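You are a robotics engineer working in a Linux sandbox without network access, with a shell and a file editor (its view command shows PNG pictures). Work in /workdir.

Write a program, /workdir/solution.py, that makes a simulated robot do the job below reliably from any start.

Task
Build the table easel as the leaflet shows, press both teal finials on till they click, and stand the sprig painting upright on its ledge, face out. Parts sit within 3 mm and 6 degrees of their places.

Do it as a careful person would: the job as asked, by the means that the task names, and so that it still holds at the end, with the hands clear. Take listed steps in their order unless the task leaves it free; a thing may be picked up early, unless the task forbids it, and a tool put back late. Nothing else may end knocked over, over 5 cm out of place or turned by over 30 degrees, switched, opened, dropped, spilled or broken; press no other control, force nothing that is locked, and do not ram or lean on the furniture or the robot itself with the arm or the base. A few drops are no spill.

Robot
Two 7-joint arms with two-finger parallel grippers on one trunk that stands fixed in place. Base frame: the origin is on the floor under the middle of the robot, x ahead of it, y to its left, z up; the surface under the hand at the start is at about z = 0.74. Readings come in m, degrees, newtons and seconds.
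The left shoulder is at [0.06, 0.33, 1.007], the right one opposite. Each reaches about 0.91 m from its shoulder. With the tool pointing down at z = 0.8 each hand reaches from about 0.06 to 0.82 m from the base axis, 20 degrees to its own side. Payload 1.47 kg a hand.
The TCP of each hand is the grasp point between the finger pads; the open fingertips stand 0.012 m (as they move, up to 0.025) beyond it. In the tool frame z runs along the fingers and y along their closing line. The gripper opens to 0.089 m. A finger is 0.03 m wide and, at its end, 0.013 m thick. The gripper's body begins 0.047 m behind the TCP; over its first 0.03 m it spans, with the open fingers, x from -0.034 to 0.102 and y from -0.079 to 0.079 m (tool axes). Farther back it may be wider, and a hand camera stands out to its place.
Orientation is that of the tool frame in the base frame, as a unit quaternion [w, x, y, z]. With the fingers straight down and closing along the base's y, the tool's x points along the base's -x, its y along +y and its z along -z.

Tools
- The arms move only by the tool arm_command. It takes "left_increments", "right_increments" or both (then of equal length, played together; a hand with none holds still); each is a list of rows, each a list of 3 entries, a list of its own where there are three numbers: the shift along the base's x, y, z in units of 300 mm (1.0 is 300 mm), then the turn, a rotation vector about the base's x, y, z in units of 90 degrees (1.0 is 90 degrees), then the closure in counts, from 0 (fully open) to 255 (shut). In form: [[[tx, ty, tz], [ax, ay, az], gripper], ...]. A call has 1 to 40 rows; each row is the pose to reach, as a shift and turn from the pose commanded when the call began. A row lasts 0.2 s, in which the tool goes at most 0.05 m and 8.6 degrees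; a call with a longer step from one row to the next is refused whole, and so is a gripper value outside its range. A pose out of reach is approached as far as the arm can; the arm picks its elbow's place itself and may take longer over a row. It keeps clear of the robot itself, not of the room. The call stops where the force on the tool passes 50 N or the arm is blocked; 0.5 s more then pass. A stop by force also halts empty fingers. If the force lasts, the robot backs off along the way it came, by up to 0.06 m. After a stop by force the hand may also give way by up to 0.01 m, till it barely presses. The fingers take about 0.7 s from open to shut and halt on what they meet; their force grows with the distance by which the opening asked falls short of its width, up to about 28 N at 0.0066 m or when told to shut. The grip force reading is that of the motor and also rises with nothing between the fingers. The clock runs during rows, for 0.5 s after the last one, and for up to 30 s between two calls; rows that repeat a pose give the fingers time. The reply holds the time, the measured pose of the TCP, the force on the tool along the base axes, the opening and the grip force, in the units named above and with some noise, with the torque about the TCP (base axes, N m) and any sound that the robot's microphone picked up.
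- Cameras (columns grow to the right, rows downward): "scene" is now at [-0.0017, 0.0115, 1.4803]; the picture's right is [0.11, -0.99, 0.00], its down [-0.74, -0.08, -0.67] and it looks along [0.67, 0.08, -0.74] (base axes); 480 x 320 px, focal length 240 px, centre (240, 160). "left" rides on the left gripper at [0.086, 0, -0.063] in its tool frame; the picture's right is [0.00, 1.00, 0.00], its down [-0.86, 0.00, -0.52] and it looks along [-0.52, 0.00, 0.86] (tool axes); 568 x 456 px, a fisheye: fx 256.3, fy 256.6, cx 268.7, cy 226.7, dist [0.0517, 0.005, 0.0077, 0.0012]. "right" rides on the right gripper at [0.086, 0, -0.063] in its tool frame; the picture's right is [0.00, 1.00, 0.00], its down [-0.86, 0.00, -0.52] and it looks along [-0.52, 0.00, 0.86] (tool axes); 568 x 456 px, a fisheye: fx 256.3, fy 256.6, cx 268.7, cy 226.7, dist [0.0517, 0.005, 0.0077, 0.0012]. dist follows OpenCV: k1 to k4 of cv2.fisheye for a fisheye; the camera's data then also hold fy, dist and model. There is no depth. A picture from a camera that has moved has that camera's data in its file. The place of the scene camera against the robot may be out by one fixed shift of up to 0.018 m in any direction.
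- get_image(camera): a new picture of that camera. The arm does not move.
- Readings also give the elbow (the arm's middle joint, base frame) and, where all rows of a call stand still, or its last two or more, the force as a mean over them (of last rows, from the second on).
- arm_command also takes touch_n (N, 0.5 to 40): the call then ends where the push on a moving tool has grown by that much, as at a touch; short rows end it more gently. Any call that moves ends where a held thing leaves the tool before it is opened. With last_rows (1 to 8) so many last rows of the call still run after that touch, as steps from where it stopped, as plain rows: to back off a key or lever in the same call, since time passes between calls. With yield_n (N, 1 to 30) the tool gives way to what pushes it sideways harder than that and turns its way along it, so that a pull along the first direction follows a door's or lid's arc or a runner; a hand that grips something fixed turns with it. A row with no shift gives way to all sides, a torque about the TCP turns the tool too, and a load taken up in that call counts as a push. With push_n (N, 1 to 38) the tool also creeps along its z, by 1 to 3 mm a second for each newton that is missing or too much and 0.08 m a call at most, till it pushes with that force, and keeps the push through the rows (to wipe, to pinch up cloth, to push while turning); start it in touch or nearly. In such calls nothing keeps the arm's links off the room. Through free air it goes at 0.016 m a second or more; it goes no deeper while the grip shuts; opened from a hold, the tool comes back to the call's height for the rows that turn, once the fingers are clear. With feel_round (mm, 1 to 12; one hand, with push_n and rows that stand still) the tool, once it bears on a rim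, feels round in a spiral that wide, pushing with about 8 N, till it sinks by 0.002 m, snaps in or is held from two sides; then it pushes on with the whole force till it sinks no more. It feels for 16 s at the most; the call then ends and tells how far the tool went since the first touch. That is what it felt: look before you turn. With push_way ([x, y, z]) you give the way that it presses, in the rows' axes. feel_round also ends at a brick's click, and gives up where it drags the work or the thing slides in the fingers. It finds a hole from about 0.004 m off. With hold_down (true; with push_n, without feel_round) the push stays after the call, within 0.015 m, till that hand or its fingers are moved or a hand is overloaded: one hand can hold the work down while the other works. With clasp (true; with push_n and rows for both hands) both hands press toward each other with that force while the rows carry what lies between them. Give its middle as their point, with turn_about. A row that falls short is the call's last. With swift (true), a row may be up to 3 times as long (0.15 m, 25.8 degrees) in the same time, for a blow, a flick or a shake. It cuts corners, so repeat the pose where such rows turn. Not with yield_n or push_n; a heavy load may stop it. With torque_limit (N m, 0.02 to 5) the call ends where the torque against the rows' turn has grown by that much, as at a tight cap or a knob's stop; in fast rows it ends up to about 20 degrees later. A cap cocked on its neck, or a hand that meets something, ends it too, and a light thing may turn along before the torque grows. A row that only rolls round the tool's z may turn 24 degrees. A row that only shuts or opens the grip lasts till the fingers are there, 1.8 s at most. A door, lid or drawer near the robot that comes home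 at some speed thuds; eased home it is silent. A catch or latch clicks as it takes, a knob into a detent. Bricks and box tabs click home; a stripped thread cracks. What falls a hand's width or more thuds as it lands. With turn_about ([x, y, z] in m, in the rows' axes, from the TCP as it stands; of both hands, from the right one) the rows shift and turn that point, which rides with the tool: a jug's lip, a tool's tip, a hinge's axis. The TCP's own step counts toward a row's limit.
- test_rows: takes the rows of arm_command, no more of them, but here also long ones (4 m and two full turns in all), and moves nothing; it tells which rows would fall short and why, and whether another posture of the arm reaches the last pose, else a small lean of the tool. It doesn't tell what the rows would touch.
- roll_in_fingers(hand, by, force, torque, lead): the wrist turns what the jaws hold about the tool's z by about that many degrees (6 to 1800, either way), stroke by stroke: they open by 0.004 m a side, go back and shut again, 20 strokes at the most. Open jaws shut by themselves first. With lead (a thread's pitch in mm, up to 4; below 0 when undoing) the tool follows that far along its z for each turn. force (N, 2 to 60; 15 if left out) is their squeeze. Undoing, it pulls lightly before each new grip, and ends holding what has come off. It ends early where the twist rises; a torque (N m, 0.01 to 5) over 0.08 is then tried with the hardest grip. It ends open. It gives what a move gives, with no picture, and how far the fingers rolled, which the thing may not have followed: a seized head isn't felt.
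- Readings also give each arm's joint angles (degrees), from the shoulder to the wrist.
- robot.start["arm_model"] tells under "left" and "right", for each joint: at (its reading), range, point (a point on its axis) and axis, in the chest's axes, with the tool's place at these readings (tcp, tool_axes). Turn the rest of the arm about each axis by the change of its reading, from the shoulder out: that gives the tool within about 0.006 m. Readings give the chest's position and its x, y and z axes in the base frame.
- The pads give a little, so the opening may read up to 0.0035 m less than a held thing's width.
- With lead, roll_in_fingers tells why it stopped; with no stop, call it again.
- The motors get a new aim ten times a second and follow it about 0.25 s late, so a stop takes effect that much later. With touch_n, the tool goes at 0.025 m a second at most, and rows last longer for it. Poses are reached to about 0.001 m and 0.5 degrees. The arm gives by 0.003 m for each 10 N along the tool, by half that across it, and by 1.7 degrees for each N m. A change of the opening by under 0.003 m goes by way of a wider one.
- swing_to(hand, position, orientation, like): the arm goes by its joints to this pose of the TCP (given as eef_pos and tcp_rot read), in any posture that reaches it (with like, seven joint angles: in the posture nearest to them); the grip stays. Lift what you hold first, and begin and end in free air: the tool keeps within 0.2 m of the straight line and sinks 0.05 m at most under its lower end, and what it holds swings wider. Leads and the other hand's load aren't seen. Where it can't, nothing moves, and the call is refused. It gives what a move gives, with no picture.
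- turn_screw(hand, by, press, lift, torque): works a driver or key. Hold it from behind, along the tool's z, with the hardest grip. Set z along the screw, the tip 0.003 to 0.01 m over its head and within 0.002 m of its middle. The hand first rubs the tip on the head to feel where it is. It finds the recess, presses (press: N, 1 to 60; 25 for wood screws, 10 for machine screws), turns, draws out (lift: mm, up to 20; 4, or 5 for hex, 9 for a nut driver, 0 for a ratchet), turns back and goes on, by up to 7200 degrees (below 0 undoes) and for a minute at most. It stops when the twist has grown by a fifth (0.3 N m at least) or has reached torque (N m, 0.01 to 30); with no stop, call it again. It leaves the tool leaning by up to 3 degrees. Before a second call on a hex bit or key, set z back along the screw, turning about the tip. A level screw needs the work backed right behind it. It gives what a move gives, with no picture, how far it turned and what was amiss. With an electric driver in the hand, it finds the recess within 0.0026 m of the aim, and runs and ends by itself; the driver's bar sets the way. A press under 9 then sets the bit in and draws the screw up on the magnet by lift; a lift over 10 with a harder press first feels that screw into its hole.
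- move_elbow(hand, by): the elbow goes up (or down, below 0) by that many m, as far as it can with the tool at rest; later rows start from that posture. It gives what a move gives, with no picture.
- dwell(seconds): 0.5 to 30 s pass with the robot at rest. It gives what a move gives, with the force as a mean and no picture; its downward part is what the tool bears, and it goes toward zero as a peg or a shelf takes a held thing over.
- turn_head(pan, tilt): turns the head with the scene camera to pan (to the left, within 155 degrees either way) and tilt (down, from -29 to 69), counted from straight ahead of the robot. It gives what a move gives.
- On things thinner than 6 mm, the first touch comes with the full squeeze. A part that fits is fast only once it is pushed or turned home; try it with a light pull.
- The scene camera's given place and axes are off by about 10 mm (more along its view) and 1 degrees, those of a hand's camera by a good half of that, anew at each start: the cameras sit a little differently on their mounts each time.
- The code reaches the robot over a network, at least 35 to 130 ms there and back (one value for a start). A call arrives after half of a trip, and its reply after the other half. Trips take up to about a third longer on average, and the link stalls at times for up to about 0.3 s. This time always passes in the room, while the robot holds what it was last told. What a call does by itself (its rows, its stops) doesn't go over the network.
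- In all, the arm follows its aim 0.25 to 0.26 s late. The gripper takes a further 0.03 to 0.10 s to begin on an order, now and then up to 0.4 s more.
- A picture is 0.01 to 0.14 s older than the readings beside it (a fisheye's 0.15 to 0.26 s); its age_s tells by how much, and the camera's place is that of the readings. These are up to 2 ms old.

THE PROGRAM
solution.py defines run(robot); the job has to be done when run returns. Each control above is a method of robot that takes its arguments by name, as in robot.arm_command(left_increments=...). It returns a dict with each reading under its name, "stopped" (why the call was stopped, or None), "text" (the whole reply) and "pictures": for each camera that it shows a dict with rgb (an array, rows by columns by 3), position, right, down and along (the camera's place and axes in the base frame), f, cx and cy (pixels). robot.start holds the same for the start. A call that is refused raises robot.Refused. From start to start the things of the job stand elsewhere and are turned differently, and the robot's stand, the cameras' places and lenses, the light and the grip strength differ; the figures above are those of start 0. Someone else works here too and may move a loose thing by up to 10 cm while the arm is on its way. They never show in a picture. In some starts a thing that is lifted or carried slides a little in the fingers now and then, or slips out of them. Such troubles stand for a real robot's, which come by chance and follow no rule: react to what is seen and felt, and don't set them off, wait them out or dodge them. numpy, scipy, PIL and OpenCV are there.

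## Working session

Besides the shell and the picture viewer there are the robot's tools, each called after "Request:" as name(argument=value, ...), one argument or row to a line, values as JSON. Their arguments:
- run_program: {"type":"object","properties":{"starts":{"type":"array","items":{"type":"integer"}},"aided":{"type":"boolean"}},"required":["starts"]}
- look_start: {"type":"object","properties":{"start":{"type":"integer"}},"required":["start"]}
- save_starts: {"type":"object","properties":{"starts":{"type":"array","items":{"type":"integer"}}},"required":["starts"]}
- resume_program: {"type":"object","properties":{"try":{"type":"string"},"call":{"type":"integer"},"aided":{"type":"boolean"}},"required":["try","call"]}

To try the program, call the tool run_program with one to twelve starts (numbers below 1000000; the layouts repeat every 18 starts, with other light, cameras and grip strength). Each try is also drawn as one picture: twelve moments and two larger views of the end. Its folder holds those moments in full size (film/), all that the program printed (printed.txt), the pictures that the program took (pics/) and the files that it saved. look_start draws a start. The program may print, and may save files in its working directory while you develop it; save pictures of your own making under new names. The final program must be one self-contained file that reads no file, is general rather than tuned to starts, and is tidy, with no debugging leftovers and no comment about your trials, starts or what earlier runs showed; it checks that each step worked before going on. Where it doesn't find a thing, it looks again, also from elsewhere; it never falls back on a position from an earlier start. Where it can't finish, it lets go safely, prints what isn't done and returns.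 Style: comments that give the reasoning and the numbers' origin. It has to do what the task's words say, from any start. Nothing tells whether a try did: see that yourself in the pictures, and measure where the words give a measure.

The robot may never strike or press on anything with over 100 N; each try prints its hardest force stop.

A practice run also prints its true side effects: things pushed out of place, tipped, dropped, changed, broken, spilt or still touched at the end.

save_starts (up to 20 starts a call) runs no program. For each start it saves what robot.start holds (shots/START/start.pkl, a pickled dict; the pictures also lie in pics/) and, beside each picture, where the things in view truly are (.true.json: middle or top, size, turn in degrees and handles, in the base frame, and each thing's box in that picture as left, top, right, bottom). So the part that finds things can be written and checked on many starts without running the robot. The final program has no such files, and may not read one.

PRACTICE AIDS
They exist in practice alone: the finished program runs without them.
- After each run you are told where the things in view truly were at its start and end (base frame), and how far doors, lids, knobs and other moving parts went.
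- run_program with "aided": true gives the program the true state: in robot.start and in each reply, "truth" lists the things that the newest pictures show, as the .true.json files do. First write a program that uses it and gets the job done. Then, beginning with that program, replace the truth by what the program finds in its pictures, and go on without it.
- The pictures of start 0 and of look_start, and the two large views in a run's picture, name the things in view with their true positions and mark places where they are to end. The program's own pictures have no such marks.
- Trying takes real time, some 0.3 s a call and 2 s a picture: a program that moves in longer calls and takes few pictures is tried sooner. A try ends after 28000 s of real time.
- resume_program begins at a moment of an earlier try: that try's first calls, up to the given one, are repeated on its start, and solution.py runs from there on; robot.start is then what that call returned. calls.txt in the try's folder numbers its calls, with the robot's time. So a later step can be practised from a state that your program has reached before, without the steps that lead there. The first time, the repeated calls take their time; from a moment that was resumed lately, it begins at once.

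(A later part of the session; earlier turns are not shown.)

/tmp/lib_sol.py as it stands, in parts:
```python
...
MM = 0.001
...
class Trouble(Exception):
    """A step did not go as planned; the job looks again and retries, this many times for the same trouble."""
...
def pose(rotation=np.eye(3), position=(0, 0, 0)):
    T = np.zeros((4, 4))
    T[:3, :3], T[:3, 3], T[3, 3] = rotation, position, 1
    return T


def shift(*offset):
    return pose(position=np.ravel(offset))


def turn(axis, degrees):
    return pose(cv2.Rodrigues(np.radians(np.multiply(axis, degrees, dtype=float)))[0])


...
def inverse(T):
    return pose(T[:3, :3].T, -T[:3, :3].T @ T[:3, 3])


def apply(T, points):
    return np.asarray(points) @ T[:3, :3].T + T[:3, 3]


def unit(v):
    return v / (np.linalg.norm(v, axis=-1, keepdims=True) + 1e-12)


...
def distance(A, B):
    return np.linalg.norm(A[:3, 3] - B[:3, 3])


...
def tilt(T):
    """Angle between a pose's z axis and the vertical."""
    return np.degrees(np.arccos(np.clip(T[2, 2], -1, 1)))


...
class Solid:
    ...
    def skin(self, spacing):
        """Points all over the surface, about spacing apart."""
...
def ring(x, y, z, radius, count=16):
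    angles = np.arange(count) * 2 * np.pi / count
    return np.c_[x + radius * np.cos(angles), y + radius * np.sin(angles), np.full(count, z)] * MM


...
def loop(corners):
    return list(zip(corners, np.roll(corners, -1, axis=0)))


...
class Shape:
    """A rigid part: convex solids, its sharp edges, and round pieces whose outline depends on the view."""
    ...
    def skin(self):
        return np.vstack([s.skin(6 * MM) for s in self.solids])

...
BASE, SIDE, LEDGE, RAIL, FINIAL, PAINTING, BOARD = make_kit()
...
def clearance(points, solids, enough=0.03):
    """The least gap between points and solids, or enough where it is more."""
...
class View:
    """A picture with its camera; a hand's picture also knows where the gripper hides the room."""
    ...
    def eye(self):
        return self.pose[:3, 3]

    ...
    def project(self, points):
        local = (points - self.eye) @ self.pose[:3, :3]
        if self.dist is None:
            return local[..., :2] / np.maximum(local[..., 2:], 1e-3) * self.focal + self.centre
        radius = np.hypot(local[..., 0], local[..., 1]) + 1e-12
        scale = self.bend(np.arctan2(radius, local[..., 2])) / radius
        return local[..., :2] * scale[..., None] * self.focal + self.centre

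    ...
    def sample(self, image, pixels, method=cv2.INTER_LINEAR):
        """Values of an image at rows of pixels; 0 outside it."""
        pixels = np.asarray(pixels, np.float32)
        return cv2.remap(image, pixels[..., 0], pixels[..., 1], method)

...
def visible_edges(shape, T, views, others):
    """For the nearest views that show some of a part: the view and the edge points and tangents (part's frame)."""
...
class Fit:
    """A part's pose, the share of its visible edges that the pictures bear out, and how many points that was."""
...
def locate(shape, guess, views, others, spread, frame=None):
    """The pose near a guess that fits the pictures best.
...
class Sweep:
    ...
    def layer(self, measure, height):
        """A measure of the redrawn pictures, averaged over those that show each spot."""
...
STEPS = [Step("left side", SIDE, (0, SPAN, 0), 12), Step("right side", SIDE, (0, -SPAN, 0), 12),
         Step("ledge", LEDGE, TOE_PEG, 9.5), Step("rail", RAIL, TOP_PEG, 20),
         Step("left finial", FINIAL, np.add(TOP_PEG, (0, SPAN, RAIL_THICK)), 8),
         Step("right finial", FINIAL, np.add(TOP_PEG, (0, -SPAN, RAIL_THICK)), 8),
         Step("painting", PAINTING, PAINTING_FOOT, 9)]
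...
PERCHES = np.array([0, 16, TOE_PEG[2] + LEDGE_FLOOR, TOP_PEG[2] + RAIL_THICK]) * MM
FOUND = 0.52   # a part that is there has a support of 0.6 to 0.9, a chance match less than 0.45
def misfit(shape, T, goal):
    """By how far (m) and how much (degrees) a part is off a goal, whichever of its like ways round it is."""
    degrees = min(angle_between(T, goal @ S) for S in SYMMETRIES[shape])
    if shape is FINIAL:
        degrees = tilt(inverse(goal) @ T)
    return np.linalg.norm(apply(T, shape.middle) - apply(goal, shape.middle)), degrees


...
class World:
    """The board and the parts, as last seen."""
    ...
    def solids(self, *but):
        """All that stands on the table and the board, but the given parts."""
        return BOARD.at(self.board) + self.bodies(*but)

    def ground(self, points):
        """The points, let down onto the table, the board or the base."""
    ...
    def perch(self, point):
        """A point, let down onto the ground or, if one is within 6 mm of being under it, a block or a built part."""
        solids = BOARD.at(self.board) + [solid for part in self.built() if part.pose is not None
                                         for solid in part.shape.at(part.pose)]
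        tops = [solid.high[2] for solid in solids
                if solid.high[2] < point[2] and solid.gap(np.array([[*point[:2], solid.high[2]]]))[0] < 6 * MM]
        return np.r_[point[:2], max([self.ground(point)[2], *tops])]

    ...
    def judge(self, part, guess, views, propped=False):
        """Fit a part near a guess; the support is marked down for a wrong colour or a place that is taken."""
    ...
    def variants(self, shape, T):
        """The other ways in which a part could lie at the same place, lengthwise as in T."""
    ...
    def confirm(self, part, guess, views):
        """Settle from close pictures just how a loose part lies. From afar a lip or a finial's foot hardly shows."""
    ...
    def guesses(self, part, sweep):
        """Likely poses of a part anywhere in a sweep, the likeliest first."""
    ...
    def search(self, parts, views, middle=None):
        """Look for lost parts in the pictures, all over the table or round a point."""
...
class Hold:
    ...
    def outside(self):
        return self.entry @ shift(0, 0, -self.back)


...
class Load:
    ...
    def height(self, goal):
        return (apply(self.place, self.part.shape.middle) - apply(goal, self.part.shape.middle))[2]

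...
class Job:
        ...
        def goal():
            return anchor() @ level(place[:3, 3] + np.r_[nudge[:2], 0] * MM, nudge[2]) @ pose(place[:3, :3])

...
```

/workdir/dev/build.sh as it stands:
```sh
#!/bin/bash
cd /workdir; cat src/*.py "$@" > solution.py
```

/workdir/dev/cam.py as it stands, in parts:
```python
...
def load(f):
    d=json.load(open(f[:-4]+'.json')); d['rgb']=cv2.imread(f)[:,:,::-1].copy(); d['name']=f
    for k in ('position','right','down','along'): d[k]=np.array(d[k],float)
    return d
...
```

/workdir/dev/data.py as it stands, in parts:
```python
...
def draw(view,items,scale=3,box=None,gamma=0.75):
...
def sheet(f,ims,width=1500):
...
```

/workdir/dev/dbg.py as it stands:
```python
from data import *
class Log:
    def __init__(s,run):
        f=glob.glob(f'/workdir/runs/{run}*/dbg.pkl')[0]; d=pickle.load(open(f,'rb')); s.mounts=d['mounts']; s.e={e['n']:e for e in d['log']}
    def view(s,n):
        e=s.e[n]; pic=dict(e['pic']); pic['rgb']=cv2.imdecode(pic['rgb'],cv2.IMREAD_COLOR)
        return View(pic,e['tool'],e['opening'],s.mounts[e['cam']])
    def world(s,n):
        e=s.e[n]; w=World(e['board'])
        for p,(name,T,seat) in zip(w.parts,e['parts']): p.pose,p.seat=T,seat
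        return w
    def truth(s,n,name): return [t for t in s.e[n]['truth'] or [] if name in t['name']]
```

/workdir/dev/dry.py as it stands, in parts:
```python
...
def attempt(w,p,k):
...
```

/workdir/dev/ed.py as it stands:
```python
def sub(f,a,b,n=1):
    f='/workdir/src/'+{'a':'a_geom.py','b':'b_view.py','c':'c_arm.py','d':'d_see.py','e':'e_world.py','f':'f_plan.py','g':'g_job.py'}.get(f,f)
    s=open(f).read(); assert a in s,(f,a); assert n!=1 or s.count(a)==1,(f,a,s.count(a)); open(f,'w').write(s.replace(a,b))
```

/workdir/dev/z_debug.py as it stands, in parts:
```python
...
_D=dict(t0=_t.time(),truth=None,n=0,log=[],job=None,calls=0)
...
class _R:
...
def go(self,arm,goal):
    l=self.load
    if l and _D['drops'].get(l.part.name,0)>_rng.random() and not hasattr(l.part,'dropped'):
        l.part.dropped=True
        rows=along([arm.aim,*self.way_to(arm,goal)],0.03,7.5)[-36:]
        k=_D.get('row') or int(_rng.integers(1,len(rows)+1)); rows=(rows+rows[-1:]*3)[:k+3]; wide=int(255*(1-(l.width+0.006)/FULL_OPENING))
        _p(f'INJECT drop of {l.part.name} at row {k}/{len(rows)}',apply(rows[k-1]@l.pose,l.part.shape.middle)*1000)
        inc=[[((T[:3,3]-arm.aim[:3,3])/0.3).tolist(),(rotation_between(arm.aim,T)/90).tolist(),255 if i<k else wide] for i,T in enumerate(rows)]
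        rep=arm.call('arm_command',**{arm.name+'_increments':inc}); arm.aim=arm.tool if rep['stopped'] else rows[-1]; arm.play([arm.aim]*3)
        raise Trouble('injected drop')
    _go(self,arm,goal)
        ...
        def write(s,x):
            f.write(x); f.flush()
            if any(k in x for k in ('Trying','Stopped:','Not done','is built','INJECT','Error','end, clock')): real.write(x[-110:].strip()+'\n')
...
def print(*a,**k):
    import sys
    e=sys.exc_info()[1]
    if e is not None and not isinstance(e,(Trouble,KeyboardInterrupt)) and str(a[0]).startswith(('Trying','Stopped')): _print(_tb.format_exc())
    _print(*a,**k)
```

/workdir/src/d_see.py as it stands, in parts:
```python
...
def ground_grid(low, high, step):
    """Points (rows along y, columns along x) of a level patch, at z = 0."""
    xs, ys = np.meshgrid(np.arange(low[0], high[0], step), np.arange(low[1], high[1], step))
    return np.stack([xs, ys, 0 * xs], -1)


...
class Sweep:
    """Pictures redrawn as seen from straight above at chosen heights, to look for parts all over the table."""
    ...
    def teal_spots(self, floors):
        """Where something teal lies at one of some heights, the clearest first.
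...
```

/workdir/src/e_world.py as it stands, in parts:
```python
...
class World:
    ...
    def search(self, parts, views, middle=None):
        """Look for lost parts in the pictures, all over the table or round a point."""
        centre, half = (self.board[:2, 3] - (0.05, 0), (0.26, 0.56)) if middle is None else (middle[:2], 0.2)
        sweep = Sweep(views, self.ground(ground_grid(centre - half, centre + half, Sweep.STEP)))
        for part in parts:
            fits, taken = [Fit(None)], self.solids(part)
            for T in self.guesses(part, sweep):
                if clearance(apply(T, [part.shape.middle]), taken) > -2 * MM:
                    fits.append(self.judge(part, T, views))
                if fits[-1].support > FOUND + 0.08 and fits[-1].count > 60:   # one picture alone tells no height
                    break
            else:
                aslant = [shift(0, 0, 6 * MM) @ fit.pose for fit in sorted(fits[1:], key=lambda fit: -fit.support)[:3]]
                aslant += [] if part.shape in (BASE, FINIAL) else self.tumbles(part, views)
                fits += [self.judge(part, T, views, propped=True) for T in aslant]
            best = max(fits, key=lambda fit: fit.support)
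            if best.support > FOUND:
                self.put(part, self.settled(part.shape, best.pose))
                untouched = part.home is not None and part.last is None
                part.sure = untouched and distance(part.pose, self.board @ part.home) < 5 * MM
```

View /tmp/p.png

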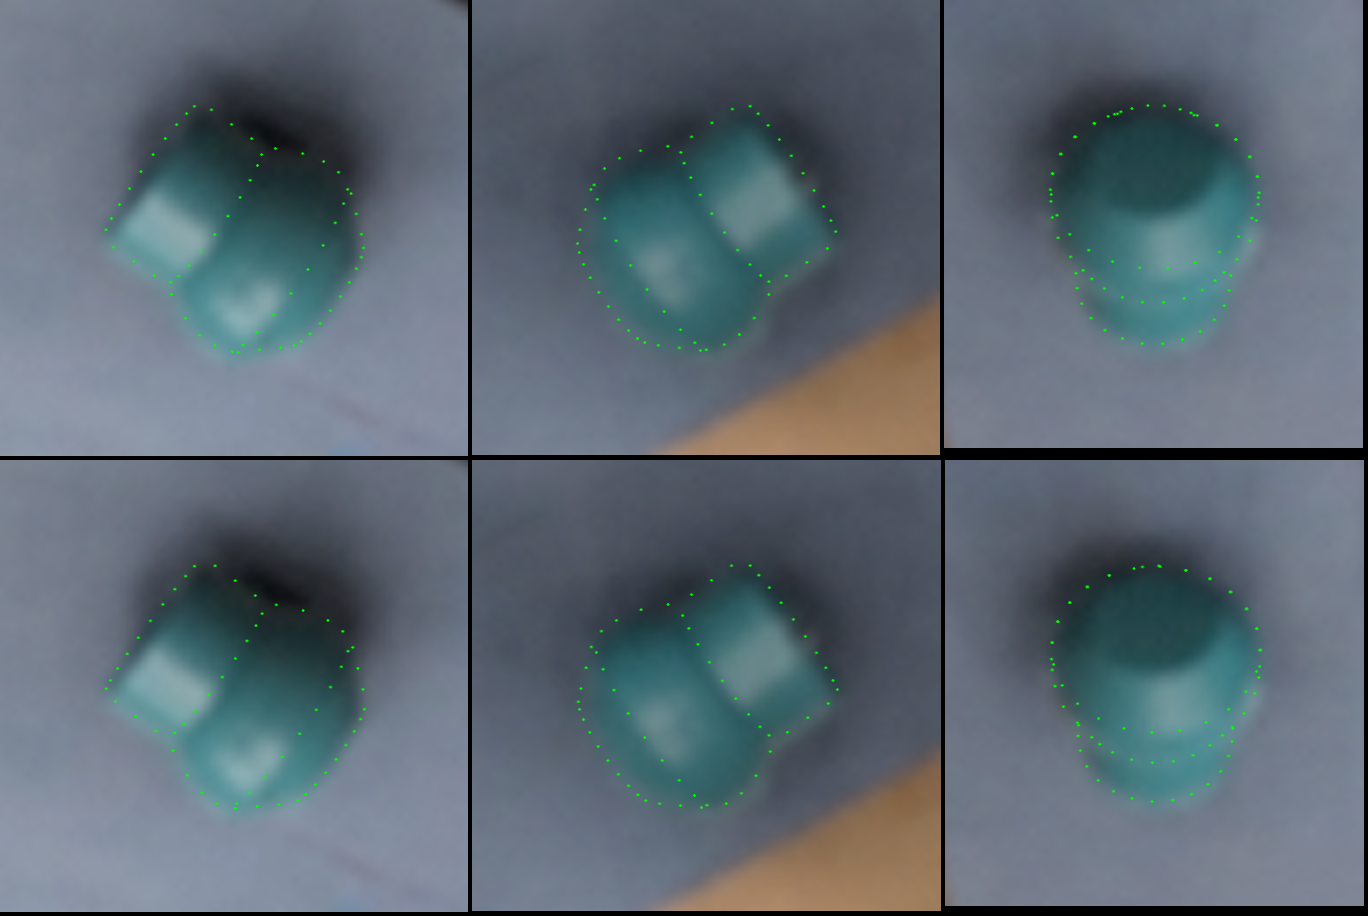

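```bash
cd /workdir; cat > /tmp/t6.py <<'EOF'
import sys; sys.path.insert(0,'/workdir/dev')
from dbg import *
import collections
cases=[]
for d in sorted(glob.glob('/workdir/runs/0[2-4]*/dbg.pkl')):
    run=d.split('/')[-2]
    try: L=Log(run)
    except Exception as e: continue
    for n,e in L.e.items():
        if not e['truth'] or L.mounts[e['cam']] is None: continue
        for t in L.truth(n,'finial'):
            c=np.array(t['centre']); eye=(e['tool']@L.mounts[e['cam']])[:3,3]; dist=np.linalg.norm(c-eye)
            held=e['load'] and e['load'][0]=='finial' and np.linalg.norm(c-e['tool'][:3,3])<0.04
            if dist<0.3:
                kind='held' if held else 'built' if c[2]>0.92 else {0:'up',1:'lying',2:'down'}[0 if t['tilt']<20 else 1 if t['tilt']<120 else 2]
                cases.append((run,n,kind,dist,t))
print(collections.Counter((k,d<0.2) for _,_,k,d,_ in cases))
print(collections.Counter((r,t['tilt']) for r,_,k,d,t in cases if k in('lying','down')))
rng=np.random.default_rng(0); out=[]
for kind in ('held','built','up','lying','down'):
    cs=[c for c in cases if c[2]==kind]; cs=[cs[i] for i in sorted(rng.permutation(len(cs))[:45])]
    for run,n,kind,dist,t in cs:
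        if not out or run!=out[-1][0]: L=Log(run)
        out.append((run,n,kind,dist,t,L.e[n],L.mounts))
pickle.dump(out,open('/tmp/fin.pkl','wb'))
EOF
python3 /tmp/t6.py
```

```text
Counter({('up', np.False_): 600, ('built', np.True_): 589, ('built', np.False_): 320, ('up', np.True_): 221, ('held', np.True_): 121, ('down', np.True_): 6, ('lying', np.True_): 6, ('down', np.False_): 3, ('lying', np.False_): 3})
Counter({('045_start58', 76): 9, ('045_start58', 180): 6, ('024_start29', 180): 3})
```

```bash
cd /workdir; cat > /tmp/t7.py <<'EOF'
import sys; sys.path.insert(0,'/workdir/dev')
from dbg import *
import collections, lib_sol as S
cs=pickle.load(open('/tmp/fin.pkl','rb'))
def mk(prof,split,rims=()):
    rings=[ring(0,0,z,r,24) for z,r in prof]
    return Shape('finial',[],[e for z,r in rims for e in loop(ring(0,0,z,r))],[rings[a:b] for a,b in split])
P0=((0, 9), (8, 9), (13.5, 11.5), (17.5, 11.5), (23, 7))
M={'now':mk(P0,[(0,2),(1,4),(3,5)]),'two':mk(P0,[(0,2),(1,5)]),'two+rim':mk(P0,[(0,2),(1,5)],[(23,7)]),
 'round':mk(((0,9),(8,9),(11,10.7),(14,11.5),(17,11.2),(20,9.7),(23,7)),[(0,2),(1,7)]),
 'round+rim':mk(((0,9),(8,9),(11,10.7),(14,11.5),(17,11.2),(20,9.7),(23,7)),[(0,2),(1,7)],[(23,7)]),
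 'r2+rim':mk(((0,8.8),(9,8.8),(12,10.7),(15,11.4),(18,10.9),(21,9.2),(23,7)),[(0,2),(1,7)],[(23,7)])}
R=collections.defaultdict(list)
for run,n,kind,dist,t,e,mounts in cs:
    pic=dict(e['pic']); pic['rgb']=cv2.imdecode(pic['rgb'],cv2.IMREAD_COLOR); v=View(pic,e['tool'],e['opening'],mounts[e['cam']])
    w=World(e['board'])
    for p,(name,T,seat) in zip(w.parts,e['parts']): p.pose=T if name!='finial' else None
    rot=turn(Y,76) if kind=='lying' else turn(Y,180) if kind=='down' else np.eye(4)
    if kind=='held': rot=pose((e['tool']@e['load'][1])[:3,:3])
    G=shift(t['centre'])@rot@shift(0,0,-0.0115)
    for k,sh in M.items():
        f=locate(sh,G,[v],w.solids(),(.7,.7,.5,.3,.3,3))
        if f.count>15: R[kind,dist<0.2,k].append((f.support,*(apply(f.pose,sh.middle)-t['centre'])*1000))
for key in sorted(R):
    a=np.array(R[key]); print(key,len(a),'support',np.percentile(a[:,0],[5,50]),'err rms',np.sqrt((a[:,1:]**2).mean(0)))
EOF
python3 /tmp/t7.py
```

```text
('built', np.False_, 'now') 4 support [0.73 0.77] err rms [0.28 0.44 0.21]
('built', np.False_, 'r2+rim') 4 support [0.7  0.74] err rms [0.43 0.33 0.23]
('built', np.False_, 'round') 4 support [0.75 0.79] err rms [0.32 0.4  0.2 ]
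('built', np.False_, 'round+rim') 4 support [0.7  0.73] err rms [0.37 0.4  0.24]
('built', np.False_, 'two') 4 support [0.75 0.8 ] err rms [0.33 0.41 0.22]
('built', np.False_, 'two+rim') 4 support [0.7  0.73] err rms [0.38 0.4  0.25]
('built', np.True_, 'now') 23 support [0.73 0.81] err rms [0.43 0.32 0.23]
('built', np.True_, 'r2+rim') 22 support [0.47 0.72] err rms [0.36 0.35 0.21]
('built', np.True_, 'round') 22 support [0.7  0.83] err rms [0.39 0.34 0.2 ]
('built', np.True_, 'round+rim') 22 support [0.49 0.73] err rms [0.38 0.36 0.23]
('built', np.True_, 'two') 23 support [0.73 0.84] err rms [0.42 0.31 0.21]
('built', np.True_, 'two+rim') 23 support [0.54 0.74] err rms [0.42 0.33 0.25]
('down', np.False_, 'now') 3 support [0.56 0.58] err rms [0.31 0.32 0.06]
('down', np.False_, 'r2+rim') 3 support [0.5  0.54] err rms [0.23 0.29 0.05]
('down', np.False_, 'round') 3 support [0.51 0.54] err rms [0.25 0.26 0.06]
('down', np.False_, 'round+rim') 3 support [0.51 0.54] err rms [0.25 0.26 0.06]
('down', np.False_, 'two') 3 support [0.55 0.56] err rms [0.25 0.26 0.04]
('down', np.False_, 'two+rim') 3 support [0.55 0.56] err rms [0.25 0.26 0.04]
('down', np.True_, 'now') 6 support [0.51 0.65] err rms [0.38 0.22 0.07]
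('down', np.True_, 'r2+rim') 6 support [0.52 0.53] err rms [0.37 0.16 0.1 ]
('down', np.True_, 'round') 6 support [0.52 0.56] err rms [0.31 0.17 0.1 ]
('down', np.True_, 'round+rim') 6 support [0.52 0.56] err rms [0.31 0.17 0.1 ]
('down', np.True_, 'two') 6 support [0.51 0.63] err rms [0.38 0.2  0.08]
('down', np.True_, 'two+rim') 6 support [0.51 0.63] err rms [0.38 0.19 0.09]
('held', np.True_, 'now') 45 support [0.3  0.77] err rms [0.53 0.41 0.33]
('held', np.True_, 'r2+rim') 45 support [0.22 0.75] err rms [0.59 0.45 0.37]
('held', np.True_, 'round') 45 support [0.2  0.83] err rms [0.51 0.43 0.33]
('held', np.True_, 'round+rim') 45 support [0.22 0.82] err rms [0.59 0.47 0.39]
('held', np.True_, 'two') 45 support [0.22 0.83] err rms [0.51 0.42 0.32]
('held', np.True_, 'two+rim') 45 support [0.28 0.81] err rms [0.59 0.46 0.38]
('lying', np.False_, 'now') 3 support [0.48 0.52] err rms [0.17 0.63 0.14]
('lying', np.False_, 'r2+rim') 3 support [0.49 0.52] err rms [0.21 0.64 0.13]
('lying', np.False_, 'round') 3 support [0.46 0.54] err rms [0.42 0.54 0.21]
('lying', np.False_, 'round+rim') 3 support [0.48 0.51] err rms [0.2  0.7  0.14]
('lying', np.False_, 'two') 3 support [0.47 0.51] err rms [0.22 0.56 0.15]
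('lying', np.False_, 'two+rim') 3 support [0.5  0.51] err rms [0.15 0.68 0.14]
('lying', np.True_, 'now') 6 support [0.26 0.39] err rms [0.21 0.11 0.09]
('lying', np.True_, 'r2+rim') 6 support [0.37 0.47] err rms [0.69 0.16 0.16]
('lying', np.True_, 'round') 6 support [0.24 0.42] err rms [0.22 0.06 0.05]
('lying', np.True_, 'round+rim') 6 support [0.34 0.46] err rms [0.55 0.1  0.14]
('lying', np.True_, 'two') 6 support [0.24 0.42] err rms [0.22 0.11 0.08]
('lying', np.True_, 'two+rim') 6 support [0.35 0.46] err rms [0.55 0.08 0.16]
('up', np.False_, 'now') 21 support [0.55 0.75] err rms [0.38 0.36 0.23]
('up', np.False_, 'r2+rim') 22 support [0.63 0.73] err rms [0.32 0.33 0.19]
('up', np.False_, 'round') 21 support [0.59 0.75] err rms [0.33 0.33 0.2 ]
('up', np.False_, 'round+rim') 22 support [0.62 0.73] err rms [0.34 0.35 0.2 ]
('up', np.False_, 'two') 21 support [0.57 0.75] err rms [0.35 0.32 0.19]
('up', np.False_, 'two+rim') 22 support [0.62 0.75] err rms [0.36 0.36 0.2 ]
('up', np.True_, 'now') 10 support [0.52 0.68] err rms [0.45 0.47 0.25]
('up', np.True_, 'r2+rim') 10 support [0.47 0.66] err rms [0.39 0.45 0.24]
('up', np.True_, 'round') 10 support [0.49 0.69] err rms [0.42 0.44 0.21]
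('up', np.True_, 'round+rim') 10 support [0.52 0.71] err rms [0.44 0.47 0.26]
('up', np.True_, 'two') 10 support [0.45 0.7 ] err rms [0.42 0.44 0.21]
('up', np.True_, 'two+rim') 10 support [0.5  0.72] err rms [0.44 0.47 0.26]
```

```bash
cd /workdir; cat > /tmp/e1.py <<'EOF'
import sys; sys.path.insert(0,'/workdir/dev')
from ed import sub
sub('a','''[rings[:2], rings[1:4], rings[3:]])''','''[rings[:2], rings[1:]])''')
sub('e','''FINIAL: [(Y, 0), (Y, 79.5), (Y, 180)],''','''FINIAL: [(Y, 0), (Y, 76), (Y, 180)],''')
sub('d','''    return Fit(T, borne.mean(), len(borne))
''','''    if shape is FINIAL:   # dark teal has faint edges on the blue board and in its own shadow, but its hue stands out
        return Fit(T, (borne.mean() + teal_rim(T, edges)) / 2, len(borne))
    return Fit(T, borne.mean(), len(borne))
''')
sub('d','''def refine(shape, T, views''','''def teal(colours):
    """High where green is well over red and, unlike on the blue board, as strong as blue."""
    red, green, blue = np.moveaxis(colours + 8, -1, 0)
    return (green - red) / (green + red) - np.maximum(blue - green, 0) / (blue + green)


def teal_rim(T, edges):
    """The share of a finial's outline that is clearly more teal 1.5 mm inside than as far outside."""
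    steps = []
    for view, points, _ in edges:
        places = apply(T, [FINIAL.middle + (points - FINIAL.middle) * scale for scale in (0.87, 1.13)])
        inner, outer = teal(view.sample(view.smooth, view.project(places)))
        steps += np.clip((inner - outer) / 0.08, 0, 1).tolist()
    return np.mean(steps)


def refine(shape, T, views''')
sub('d','''        """Where something teal lies at one of some heights, the clearest first.

        It has green well over red and, unlike the blue board, as strong as blue.
        """
        def teal(flat):
            red, green, blue = cv2.split(flat + 8)
            return np.clip((green - red) / (green + red) - np.maximum(blue - green, 0) / (blue + green), 0, 1)

''','''        """Where something teal lies at one of some heights, the clearest first."""
''')
sub('d','''cv2.GaussianBlur(self.layer(teal, height), (0, 0), 2)''','''cv2.GaussianBlur(self.layer(lambda flat: teal(flat).clip(0), height), (0, 0), 2)''')
EOF
python3 /tmp/e1.py; cat > /tmp/t8.py <<'EOF'
import sys; sys.path.insert(0,'/workdir/dev')
from dbg import *
import collections, lib_sol as S
cs=pickle.load(open('/tmp/fin.pkl','rb'))
R=collections.defaultdict(list); rng=np.random.default_rng(0)
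for run,n,kind,dist,t,e,mounts in cs:
    pic=dict(e['pic']); pic['rgb']=cv2.imdecode(pic['rgb'],cv2.IMREAD_COLOR); v=View(pic,e['tool'],e['opening'],mounts[e['cam']])
    w=World(e['board'])
    for p,(name,T,seat) in zip(w.parts,e['parts']): p.pose=T if name!='finial' else None
    rot=turn(Y,76) if kind=='lying' else turn(Y,180) if kind=='down' else np.eye(4)
    if kind=='held': rot=pose((e['tool']@e['load'][1])[:3,:3])
    G=shift(t['centre'])@rot@shift(0,0,-0.0115)
    def sc(G,sp):
        f=locate(FINIAL,G,[v],w.solids(),sp); 
        if f.count<=15: return None
        rim=teal_rim(f.pose,visible_edges(FINIAL,f.pose,[v],w.solids())) if visible_edges(FINIAL,f.pose,[v],w.solids()) else 0
        return f.support,2*f.support-rim,rim
    a=sc(G,(1.5,1.5,1,.3,.3,3))
    if a is None: continue
    R[kind,'true'].append(a)
    if a[0]<0.5: print(run,n,kind,round(dist,2),np.round(a,2))
    b=sc(turn(Z,0)@shift(turn(Z,rng.random()*360)[:3,0]*0.045)@G,(6,6,.3,.1,.1,5))
    if b: R[kind,'absent'].append(b)
    if kind in('up','lying','down'):
        o=[sc(T,(4,4,1,.3,.3,15)) for T in w.variants(FINIAL,G)[::1 if kind!='up' else 2]+w.variants(FINIAL,G)[1:2] if misfit(FINIAL,T,G)[1]>50]
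        o=np.array([x for x in o if x]); R[kind,'margin'].append(np.array(a)-o.max(0))
for key in sorted(R):
    a=np.array(R[key]); print(key,len(a),*[f'{nm} {np.percentile(a[:,i],[0,10,50,100])}' for i,nm in enumerate(('sum','edge','rim'))])
EOF
python3 /tmp/t8.py
```

```text
023_start1 56 held 0.11 [0.5  0.31 0.69]
023_start1 28 up 0.25 [0.14 0.14 0.13]
('built', 'absent') 26 sum [0.07 0.11 0.21 0.39] edge [0.03 0.13 0.24 0.41] rim [0.   0.01 0.16 0.52]
('built', 'true') 27 sum [0.8  0.81 0.85 0.99] edge [0.73 0.76 0.82 0.98] rim [0.83 0.84 0.86 1.  ]
('down', 'absent') 9 sum [0.02 0.05 0.07 0.17] edge [0.03 0.04 0.08 0.22] rim [0.01 0.03 0.07 0.17]
('down', 'margin') 9 sum [-0.03 -0.02  0.03  0.15] edge [-0.02  0.    0.11  0.21] rim [-0.16 -0.13 -0.06  0.1 ]
('down', 'true') 9 sum [0.67 0.7  0.72 0.78] edge [0.52 0.54 0.63 0.68] rim [0.8  0.81 0.84 0.88]
('held', 'absent') 32 sum [0.07 0.11 0.18 0.43] edge [0.08 0.12 0.18 0.38] rim [0.02 0.05 0.22 0.59]
('held', 'true') 42 sum [0.5  0.8  0.85 0.91] edge [0.31 0.69 0.86 0.96] rim [0.69 0.81 0.85 1.  ]
('lying', 'absent') 9 sum [0.06 0.06 0.07 0.18] edge [0.04 0.07 0.13 0.17] rim [0.01 0.01 0.04 0.19]
('lying', 'margin') 9 sum [-0.05 -0.04  0.05  0.21] edge [-0.18 -0.18  0.04  0.11] rim [-0.05 -0.05  0.09  0.26]
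('lying', 'true') 9 sum [0.58 0.59 0.7  0.73] edge [0.25 0.27 0.51 0.55] rim [0.89 0.89 0.91 0.92]
('up', 'absent') 26 sum [0.03 0.04 0.14 0.4 ] edge [0.02 0.04 0.15 0.45] rim [0.01 0.03 0.11 0.4 ]
('up', 'margin') 31 sum [-0.12  0.05  0.15  0.36] edge [-0.25  0.07  0.18  0.41] rim [-0.25 -0.01  0.07  0.22]
('up', 'true') 31 sum [0.14 0.69 0.82 0.98] edge [0.14 0.59 0.75 0.96] rim [0.13 0.84 0.89 1.  ]
```

```bash
cd /workdir; cat > /tmp/e1.py <<'EOF'
import sys; sys.path.insert(0,'/workdir/dev')
from ed import sub
sub('d','''        places = apply(T, [FINIAL.middle + (points - FINIAL.middle) * scale for scale in (0.87, 1.13)])
        inner, outer = teal(view.sample(view.smooth, view.project(places)))
        steps += np.clip((inner - outer) / 0.08, 0, 1).tolist()
    return np.mean(steps)
''','''        spokes = points - FINIAL.middle
        outermost = np.abs(unit(spokes) @ unit(apply(inverse(T), view.eye) - FINIAL.middle)) < 0.55
        places = apply(T, [FINIAL.middle + spokes * scale for scale in (0.87, 1.13)])
        inner, outer = teal(view.sample(view.smooth, view.project(places)))
        steps += np.clip((inner - outer)[outermost] / 0.08, 0, 1).tolist()
    return np.mean(steps or [0])
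''')
EOF
python3 /tmp/e1.py; cat > /tmp/t9.py <<'EOF'
import sys; sys.path.insert(0,'/workdir/dev')
from dbg import *
import collections, lib_sol as S
cs=[c for c in pickle.load(open('/tmp/fin.pkl','rb')) if c[2] in('up','lying','down') and (c[0],c[1])!=('023_start1',28)]
def mk(prof,split,rims=()):
    rings=[ring(0,0,z,r,24) for z,r in prof]
    return Shape('finial',[],[e for z,r in rims for e in loop(ring(0,0,z,r))],[rings[a:b] for a,b in split])
P0=((0, 9), (8, 9), (13.5, 11.5), (17.5, 11.5), (23, 7)); sp=[(0,2),(1,5)]
M={'two':mk(P0,sp),'hole':mk(P0,sp,[(0,4.2)]),'hole+top':mk(P0,sp,[(0,4.2),(23,7)]),'hole+foot':mk(P0,sp,[(0,4.2),(0,9)]),'hole+foot+top':mk(P0,sp,[(0,4.2),(0,9),(23,7)])}
R=collections.defaultdict(list); ims=[]
for run,n,kind,dist,t,e,mounts in cs[::int(sys.argv[1])]:
    pic=dict(e['pic']); pic['rgb']=cv2.imdecode(pic['rgb'],cv2.IMREAD_COLOR); v=View(pic,e['tool'],e['opening'],mounts[e['cam']])
    w=World(e['board'])
    for p,(name,T,seat) in zip(w.parts,e['parts']): p.pose=T if name!='finial' else None
    rot=turn(Y,76) if kind=='lying' else turn(Y,180) if kind=='down' else np.eye(4)
    G=shift(t['centre'])@rot@shift(0,0,-0.0115); vs=[T for T in w.variants(FINIAL,G) if misfit(FINIAL,T,G)[1]>50]
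    for k,sh in M.items():
        sh.__dict__.pop('skin',None); old=dict(FINIAL.__dict__); FINIAL.__dict__.update(sh.__dict__)
        f=locate(FINIAL,G,[v],w.solids(),(1.5,1.5,1,.3,.3,3))
        if f.count>15:
            o=[locate(FINIAL,T,[v],w.solids(),(1.5,1.5,1,.3,.3,10)).support for T in vs]
            R[kind,k].append((f.support,f.support-max(o)))
            if k=='hole+foot+top' and kind!='up' and dist<0.2: ims.append(draw(v,[(FINIAL,f.pose)],4,'auto'))
        FINIAL.__dict__.update(old)
for key in sorted(R):
    a=np.array(R[key]); print(key,len(a),*[f'{nm} {np.percentile(a[:,i],[0,15,50,100])}' for i,nm in enumerate(('sum','margin'))])
sheet('/tmp/p.png',ims)
EOF
time python3 /tmp/t9.py 1
```

```text
('down', 'hole') 9 sum [0.74 0.8  0.82 0.85] margin [0.07 0.1  0.12 0.16]
('down', 'hole+foot') 9 sum [0.76 0.81 0.83 0.86] margin [0.06 0.07 0.1  0.13]
('down', 'hole+foot+top') 9 sum [0.77 0.81 0.83 0.86] margin [0.11 0.13 0.14 0.18]
('down', 'hole+top') 9 sum [0.76 0.8  0.82 0.85] margin [0.1  0.11 0.12 0.16]
('down', 'two') 9 sum [0.74 0.78 0.79 0.84] margin [0.04 0.05 0.07 0.19]
('lying', 'hole') 9 sum [0.68 0.69 0.71 0.77] margin [0.04 0.06 0.08 0.17]
('lying', 'hole+foot') 9 sum [0.72 0.73 0.75 0.8 ] margin [0.05 0.08 0.1  0.26]
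('lying', 'hole+foot+top') 9 sum [0.71 0.71 0.74 0.79] margin [0.06 0.08 0.14 0.25]
('lying', 'hole+top') 9 sum [0.65 0.69 0.72 0.79] margin [-0.    0.04  0.06  0.19]
('lying', 'two') 9 sum [0.62 0.65 0.7  0.77] margin [-0.02  0.    0.03  0.19]
('up', 'hole') 30 sum [0.64 0.77 0.84 0.98] margin [0.01 0.08 0.13 0.29]
('up', 'hole+foot') 30 sum [0.64 0.79 0.87 0.98] margin [0.03 0.11 0.16 0.31]
('up', 'hole+foot+top') 31 sum [0.69 0.78 0.85 0.95] margin [0.03 0.1  0.14 0.29]
('up', 'hole+top') 31 sum [0.69 0.76 0.83 0.95] margin [-0.01  0.07  0.11  0.26]
('up', 'two') 30 sum [0.64 0.77 0.84 0.98] margin [-0.08  0.04  0.11  0.27]
real	4m12.394s
user	4m8.534s
sys	0m1.306s
```

View /tmp/p.png

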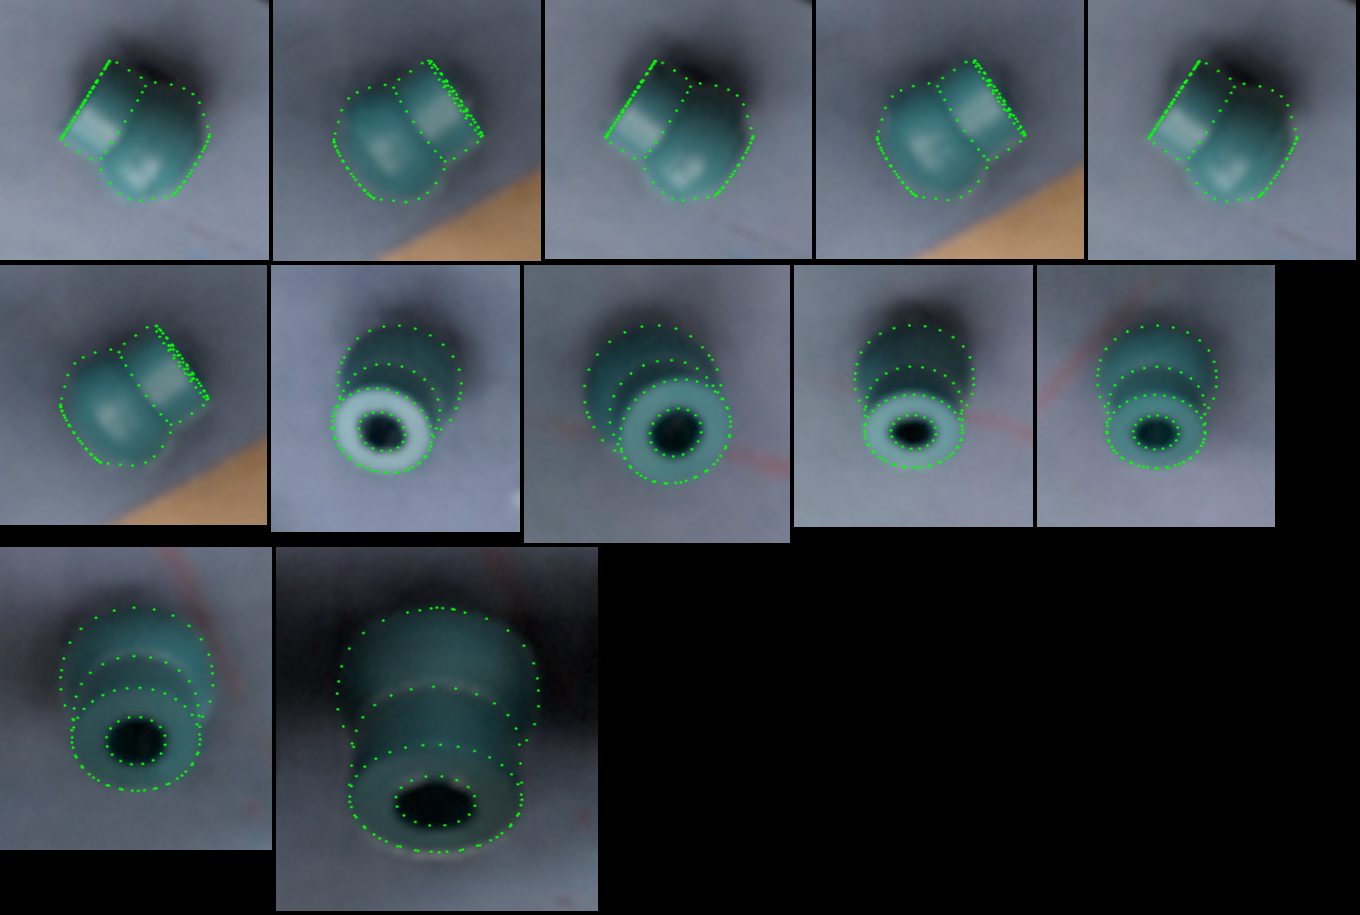

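```bash
cd /workdir; cat > /tmp/e1.py <<'EOF'
import sys; sys.path.insert(0,'/workdir/dev')
from ed import sub
sub('a','''Shape("finial", [], [], [rings[:2], rings[1:]])''','''Shape("finial", [], loop(ring(0, 0, 0, 4.2)) + loop(ring(0, 0, 0, 9)), [rings[:2], rings[1:]])''')
sub('e','''        touching = min(clearance(skin, solids), 0) - 1.5 * MM
        for way''','''        touching = min(clearance(skin, solids), 0) - 1.5 * MM
        bounds = np.maximum((0.13, 0.36), np.abs(apply(inverse(self.board), skin.mean(0))[:2]) + 3 * MM)
        for way''')
sub('e','''np.all(np.abs(middle[:2]) < (0.13, 0.36)):''','''np.all(np.abs(middle[:2]) < bounds):''')
EOF
python3 /tmp/e1.py; sed -i "s/    rot=turn(Y,76) if kind=='lying'/    if kind not in('held','built','up'): continue\n    rot=turn(Y,76) if kind=='lying'/" /tmp/t7.py; sed -i "s/for k,sh in M.items():/for k,sh in (('old',M['now']),('new',FINIAL)):/" /tmp/t7.py; python3 /tmp/t7.py; cat > /tmp/t2.py <<'EOF'
import sys; sys.path.insert(0,'/workdir/dev')
from dbg import *
from dry import *
def load(run,n):
    L=Log(run); w=L.world(n)
    for p in w.parts:
        p.sure=True
        if p.seat is not None: p.step=min((s for s in STEPS if s.shape is p.shape),key=lambda s:distance(s.final,p.seat))
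    return L,w
if __name__=='__main__':
    L,w=load('045_start59',36); p=[p for p in w.parts if p.shape is LEDGE][0]; print(attempt(w,p,2))
    L,w=load('045_start58',99); p=[p for p in w.parts if p.shape is FINIAL and p.seat is None][0]; p.last=shift(0.5,0.3,0.76)
    vs=[L.view(n) for n in (99,100,101)]; w.search([p],vs,np.array([0.5,0.3])); print(p.pose); print(w.confirm(p,p.pose,vs[:2]),tilt(p.pose),apply(p.pose,FINIAL.middle)*1000); print(attempt(w,p,5))
EOF
python3 /tmp/t2.py
```

```text
('built', np.False_, 'new') 4 support [0.81 0.87] err rms [0.32 0.43 0.22]
('built', np.False_, 'old') 4 support [0.73 0.77] err rms [0.28 0.44 0.21]
('built', np.True_, 'new') 23 support [0.82 0.86] err rms [0.42 0.31 0.22]
('built', np.True_, 'old') 23 support [0.73 0.81] err rms [0.43 0.32 0.23]
('held', np.True_, 'new') 45 support [0.43 0.86] err rms [0.52 0.41 0.33]
('held', np.True_, 'old') 45 support [0.3  0.77] err rms [0.53 0.41 0.33]
('up', np.False_, 'new') 21 support [0.64 0.87] err rms [0.38 0.43 0.24]
('up', np.False_, 'old') 21 support [0.55 0.75] err rms [0.38 0.36 0.23]
('up', np.True_, 'new') 10 support [0.7  0.83] err rms [0.44 0.44 0.21]
('up', np.True_, 'old') 10 support [0.52 0.68] err rms [0.45 0.47 0.25]
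('ok', ['push120', 'pick0', 'put45', 'ttip', 'pick0', 'put0'])
NoneTraceback (most recent call last):
  File "/tmp/t2.py", line 13, in <module>
    vs=[L.view(n) for n in (99,100,101)]; w.search([p],vs,np.array([0.5,0.3])); print(p.pose); print(w.confirm(p,p.pose,vs[:2]),tilt(p.pose),apply(p.pose,FINIAL.middle)*1000); print(attempt(w,p,5))
                                                                                                     ~~~~~~~~~^^^^^^^^^^^^^^^^^
  File "/tmp/lib_sol.py", line 1443, in confirm
    best = self.judge(part, guess, views, propped)
  File "/tmp/lib_sol.py", line 1400, in judge
    fit = locate(shape, guess, views, others, spread)
  File "/tmp/lib_sol.py", line 896, in locate
    frame = shift(apply(guess, shape.middle)) if frame is None else frame
                  ~~~~~^^^^^^^^^^^^^^^^^^^^^
  File "/tmp/lib_sol.py", line 60, in apply
    return np.asarray(points) @ T[:3, :3].T + T[:3, 3]
                                ~^^^^^^^^
TypeError: 'NoneType' object is not subscriptable
```

```bash
cd /workdir; cat > /tmp/t3b.py <<'EOF'
import sys; sys.path.insert(0,'/tmp'); sys.path.insert(0,'/workdir/dev')
from t2 import *
L,w=load('045_start58',99); p=[p for p in w.parts if p.shape is FINIAL and p.seat is None][0]; p.last=shift(0.5,0.3,0.76)
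vs=[L.view(n) for n in (99,100,101)]; mid=np.array([0.5,0.3])
sw=Sweep(vs,w.ground(ground_grid(mid[:2]-0.2,mid[:2]+0.2,Sweep.STEP)))
for s in sw.teal_spots(PERCHES): print(s*1000,(s[2]-w.perch(s)[2])*1000)
for T in list(w.guesses(p,sw))[:12]:
    f=w.judge(p,T,vs); print(T[:3,3]*1000,f.pose[:3,3]*1000,round(f.support,2),f.count)
EOF
python3 /tmp/t3b.py; grep -n "def teal_spots" -A10 src/d_see.py
```

```text
336:    def teal_spots(self, floors):
337-        """Where something teal lies at one of some heights, the clearest first."""
338-        spots = []
339-        for height in floors + 15 * MM:   # a finial is widest there
340-            scores = cv2.GaussianBlur(self.layer(lambda flat: teal(flat).clip(0), height), (0, 0), 2)
341-            spots += [(scores[cell], self.ground[cell] + height * Z) for cell in peaks(scores, 6, 8)]
342-        return [spot for score, spot in sorted(spots, key=lambda pair: -pair[0]) if score > 0.06]
343-
344-
345-def strange_lines(view, known, table):
346-    """Long straight edges of a picture, over the table and beside the known edge points, as pairs of points on a plane."""Traceback (most recent call last):
  File "/tmp/t3b.py", line 2, in <module>
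    from t2 import *
  File "/workdir/dev/t2.py", line 6, in <module>
    v=View(load('runs/004_start8/pics/040_right.png'),CR)
           ~~~~^^^^^^^^^^^^^^^^^^^^^^^^^^^^^^^^^^^^^^
  File "/workdir/dev/cam.py", line 6, in load
    d=json.load(open(f[:-4]+'.json')); d['rgb']=cv2.imread(f)[:,:,::-1].copy(); d['name']=f
                ~~~~^^^^^^^^^^^^^^^^
FileNotFoundError: [Errno 2] No such file or directory: 'runs/004_start8/pics/040_right.json'
```

```bash
cd /workdir; cat >> dev/dry.py <<'EOF'
def logged(run,n):
    from dbg import Log
    L=Log(run); w=L.world(n)
    for p in w.parts:
        p.sure=True
        if p.seat is not None: p.step=min((s for s in STEPS if s.shape is p.shape),key=lambda s:distance(s.final,p.seat))
    return L,w
EOF
sed -i 's/from t2 import \*/from dry import */; s/=load(/=logged(/' /tmp/t3b.py; python3 /tmp/t3b.py
```

```text
[498.   310.   760.44] 15.000000000000014
[480.   283.   794.44] 49.00000000000004
[531.   307.   794.44] 49.00000000000004
[489.   295.   776.44] 31.00000000000003
[519.   307.   776.44] 31.00000000000003
[492.   322.   776.44] 31.00000000000003
[486.   334.   794.44] 49.00000000000004
[454.97 -91.91 925.44] [454.97 -91.91 925.44] 0 0
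[498.   310.   745.44] [497.7  308.06 744.67] 0.36 199
[498.   310.   768.44] [498.93 308.76 766.47] 0.27 299
[486.84 310.   754.18] [487.43 309.03 753.19] 0.49 243
[490.11 302.11 754.18] [487.47 308.87 753.19] 0.5 243
[498.   298.84 754.18] [495.91 298.85 753.75] 0.28 239
[505.89 302.11 754.18] [505.12 299.43 752.  ] 0.3 226
[509.16 310.   754.18] [506.61 314.96 751.72] 0.31 240
[505.89 317.89 754.18] [506.69 315.11 751.57] 0.31 243
[498.   321.16 754.18] [498.2  322.24 752.73] 0.35 239
[490.11 317.89 754.18] [487.26 309.46 753.27] 0.49 246
```

```bash
cd /workdir; python3 - <<'EOF'
import sys; sys.path.insert(0,'/workdir/dev')
from ed import sub
sub('a','whole = copy.copy(self)\n','whole = copy.copy(self) if members else self\n')
EOF
python3 /tmp/t3b.py | tail -11; cat > /tmp/t3c.py <<'EOF'
import sys; sys.path.insert(0,'/workdir/dev')
from dry import *
for run,ns,mid in (('045_start58',(99,100,101),(0.5,0.3)),('045_start58',range(102,116),None),('045_start58',(85,86,87),(0.5,0.2)),('042_start47',(65,66,67),(0.417,0.058))):
    L,w=logged(run,ns[0]); p=[p for p in w.parts if p.shape is FINIAL and p.seat is None and p.pose is None][0]; p.last=shift(0.5,0.3,0.76)
    vs=[L.view(n) for n in ns]; w.search([p],vs,mid and np.array(mid)); print(tilt(p.pose),apply(p.pose,FINIAL.middle)*1000); print(w.confirm(p,p.pose,vs[:2]),tilt(p.pose),apply(p.pose,FINIAL.middle)*1000)
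EOF
python3 /tmp/t3c.py
python3 - <<'EOF'
import re
s=open('/workdir/dev/z_debug.py').read()
s=s.replace("and not hasattr(l.part,'dropped'):\n        l.part.dropped=True","and getattr(l.part,'dropped',0)<_D.get('most',1) and (l.part.shape is not FINIAL or goal[2,3]>0.9):\n        l.part.dropped=getattr(l.part,'dropped',0)+1")
open('/workdir/dev/z_debug.py','w').write(s)
EOF
cat > /tmp/cfg.py <<'EOF'
_D['cap']=2400; _D['most']=2
_D['drops']=dict(finial=0.8)
Trouble.patience=6
EOF
dev/build.sh dev/z_debug.py /tmp/cfg.py
```

```text
[454.97 -91.91 925.44] [454.97 -91.91 925.44] 0 0
[498.   310.   745.44] [497.58 308.   744.69] 0.6 195
[498.   310.   768.44] [498.93 308.76 766.47] 0.57 299
[486.84 310.   754.18] [487.43 309.03 753.19] 0.73 243
[490.11 302.11 754.18] [487.47 308.87 753.19] 0.73 243
[498.   298.84 754.18] [495.91 298.85 753.75] 0.51 239
[505.89 302.11 754.18] [505.12 299.43 752.  ] 0.56 226
[509.16 310.   754.18] [506.61 314.96 751.72] 0.57 240
[505.89 317.89 754.18] [506.68 313.32 753.15] 0.57 241
[498.   321.16 754.18] [498.2  322.24 752.73] 0.46 239
[490.11 317.89 754.18] [487.26 309.46 753.27] 0.73 246
1.2074182697257333e-06 [497.58 308.01 756.94]
True 76.0 [498.76 308.28 756.96]
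1.2074182697257333e-06 [497.28 307.25 756.94]
True 76.0 [498.8  309.27 756.96]
0.0 [513.68 199.6  756.94]
True 180.0 [513.6  199.09 756.94]
0.0 [411.25  75.09 809.55]
True 0.0 [411.32  75.12 809.55]
```

```bash
cd /workdir; python3 - <<'EOF'
import sys; sys.path.insert(0,'/workdir/dev')
from ed import sub
sub('e','''                if fits[-1].support > FOUND + 0.08 and fits[-1].count > 60:   # one picture alone tells no height
''','''                # A finial fits fairly whichever way up, and one picture alone tells no height.
                if fits[-1].support > FOUND + (0.25 if part.shape is FINIAL else 0.08) and fits[-1].count > 60:
''')
EOF
python3 /tmp/t3c.py; dev/build.sh dev/z_debug.py /tmp/cfg.py
```

```text
76.0 [498.63 308.58 756.96]
True 76.0 [498.43 309.37 756.96]
76.0 [498.75 308.81 756.96]
True 76.0 [498.81 309.2  756.96]
180.0 [513.46 199.17 756.94]
True 180.0 [513.63 199.09 756.94]
0.0 [411.25  75.09 809.55]
True 0.0 [411.32  75.12 809.55]
```

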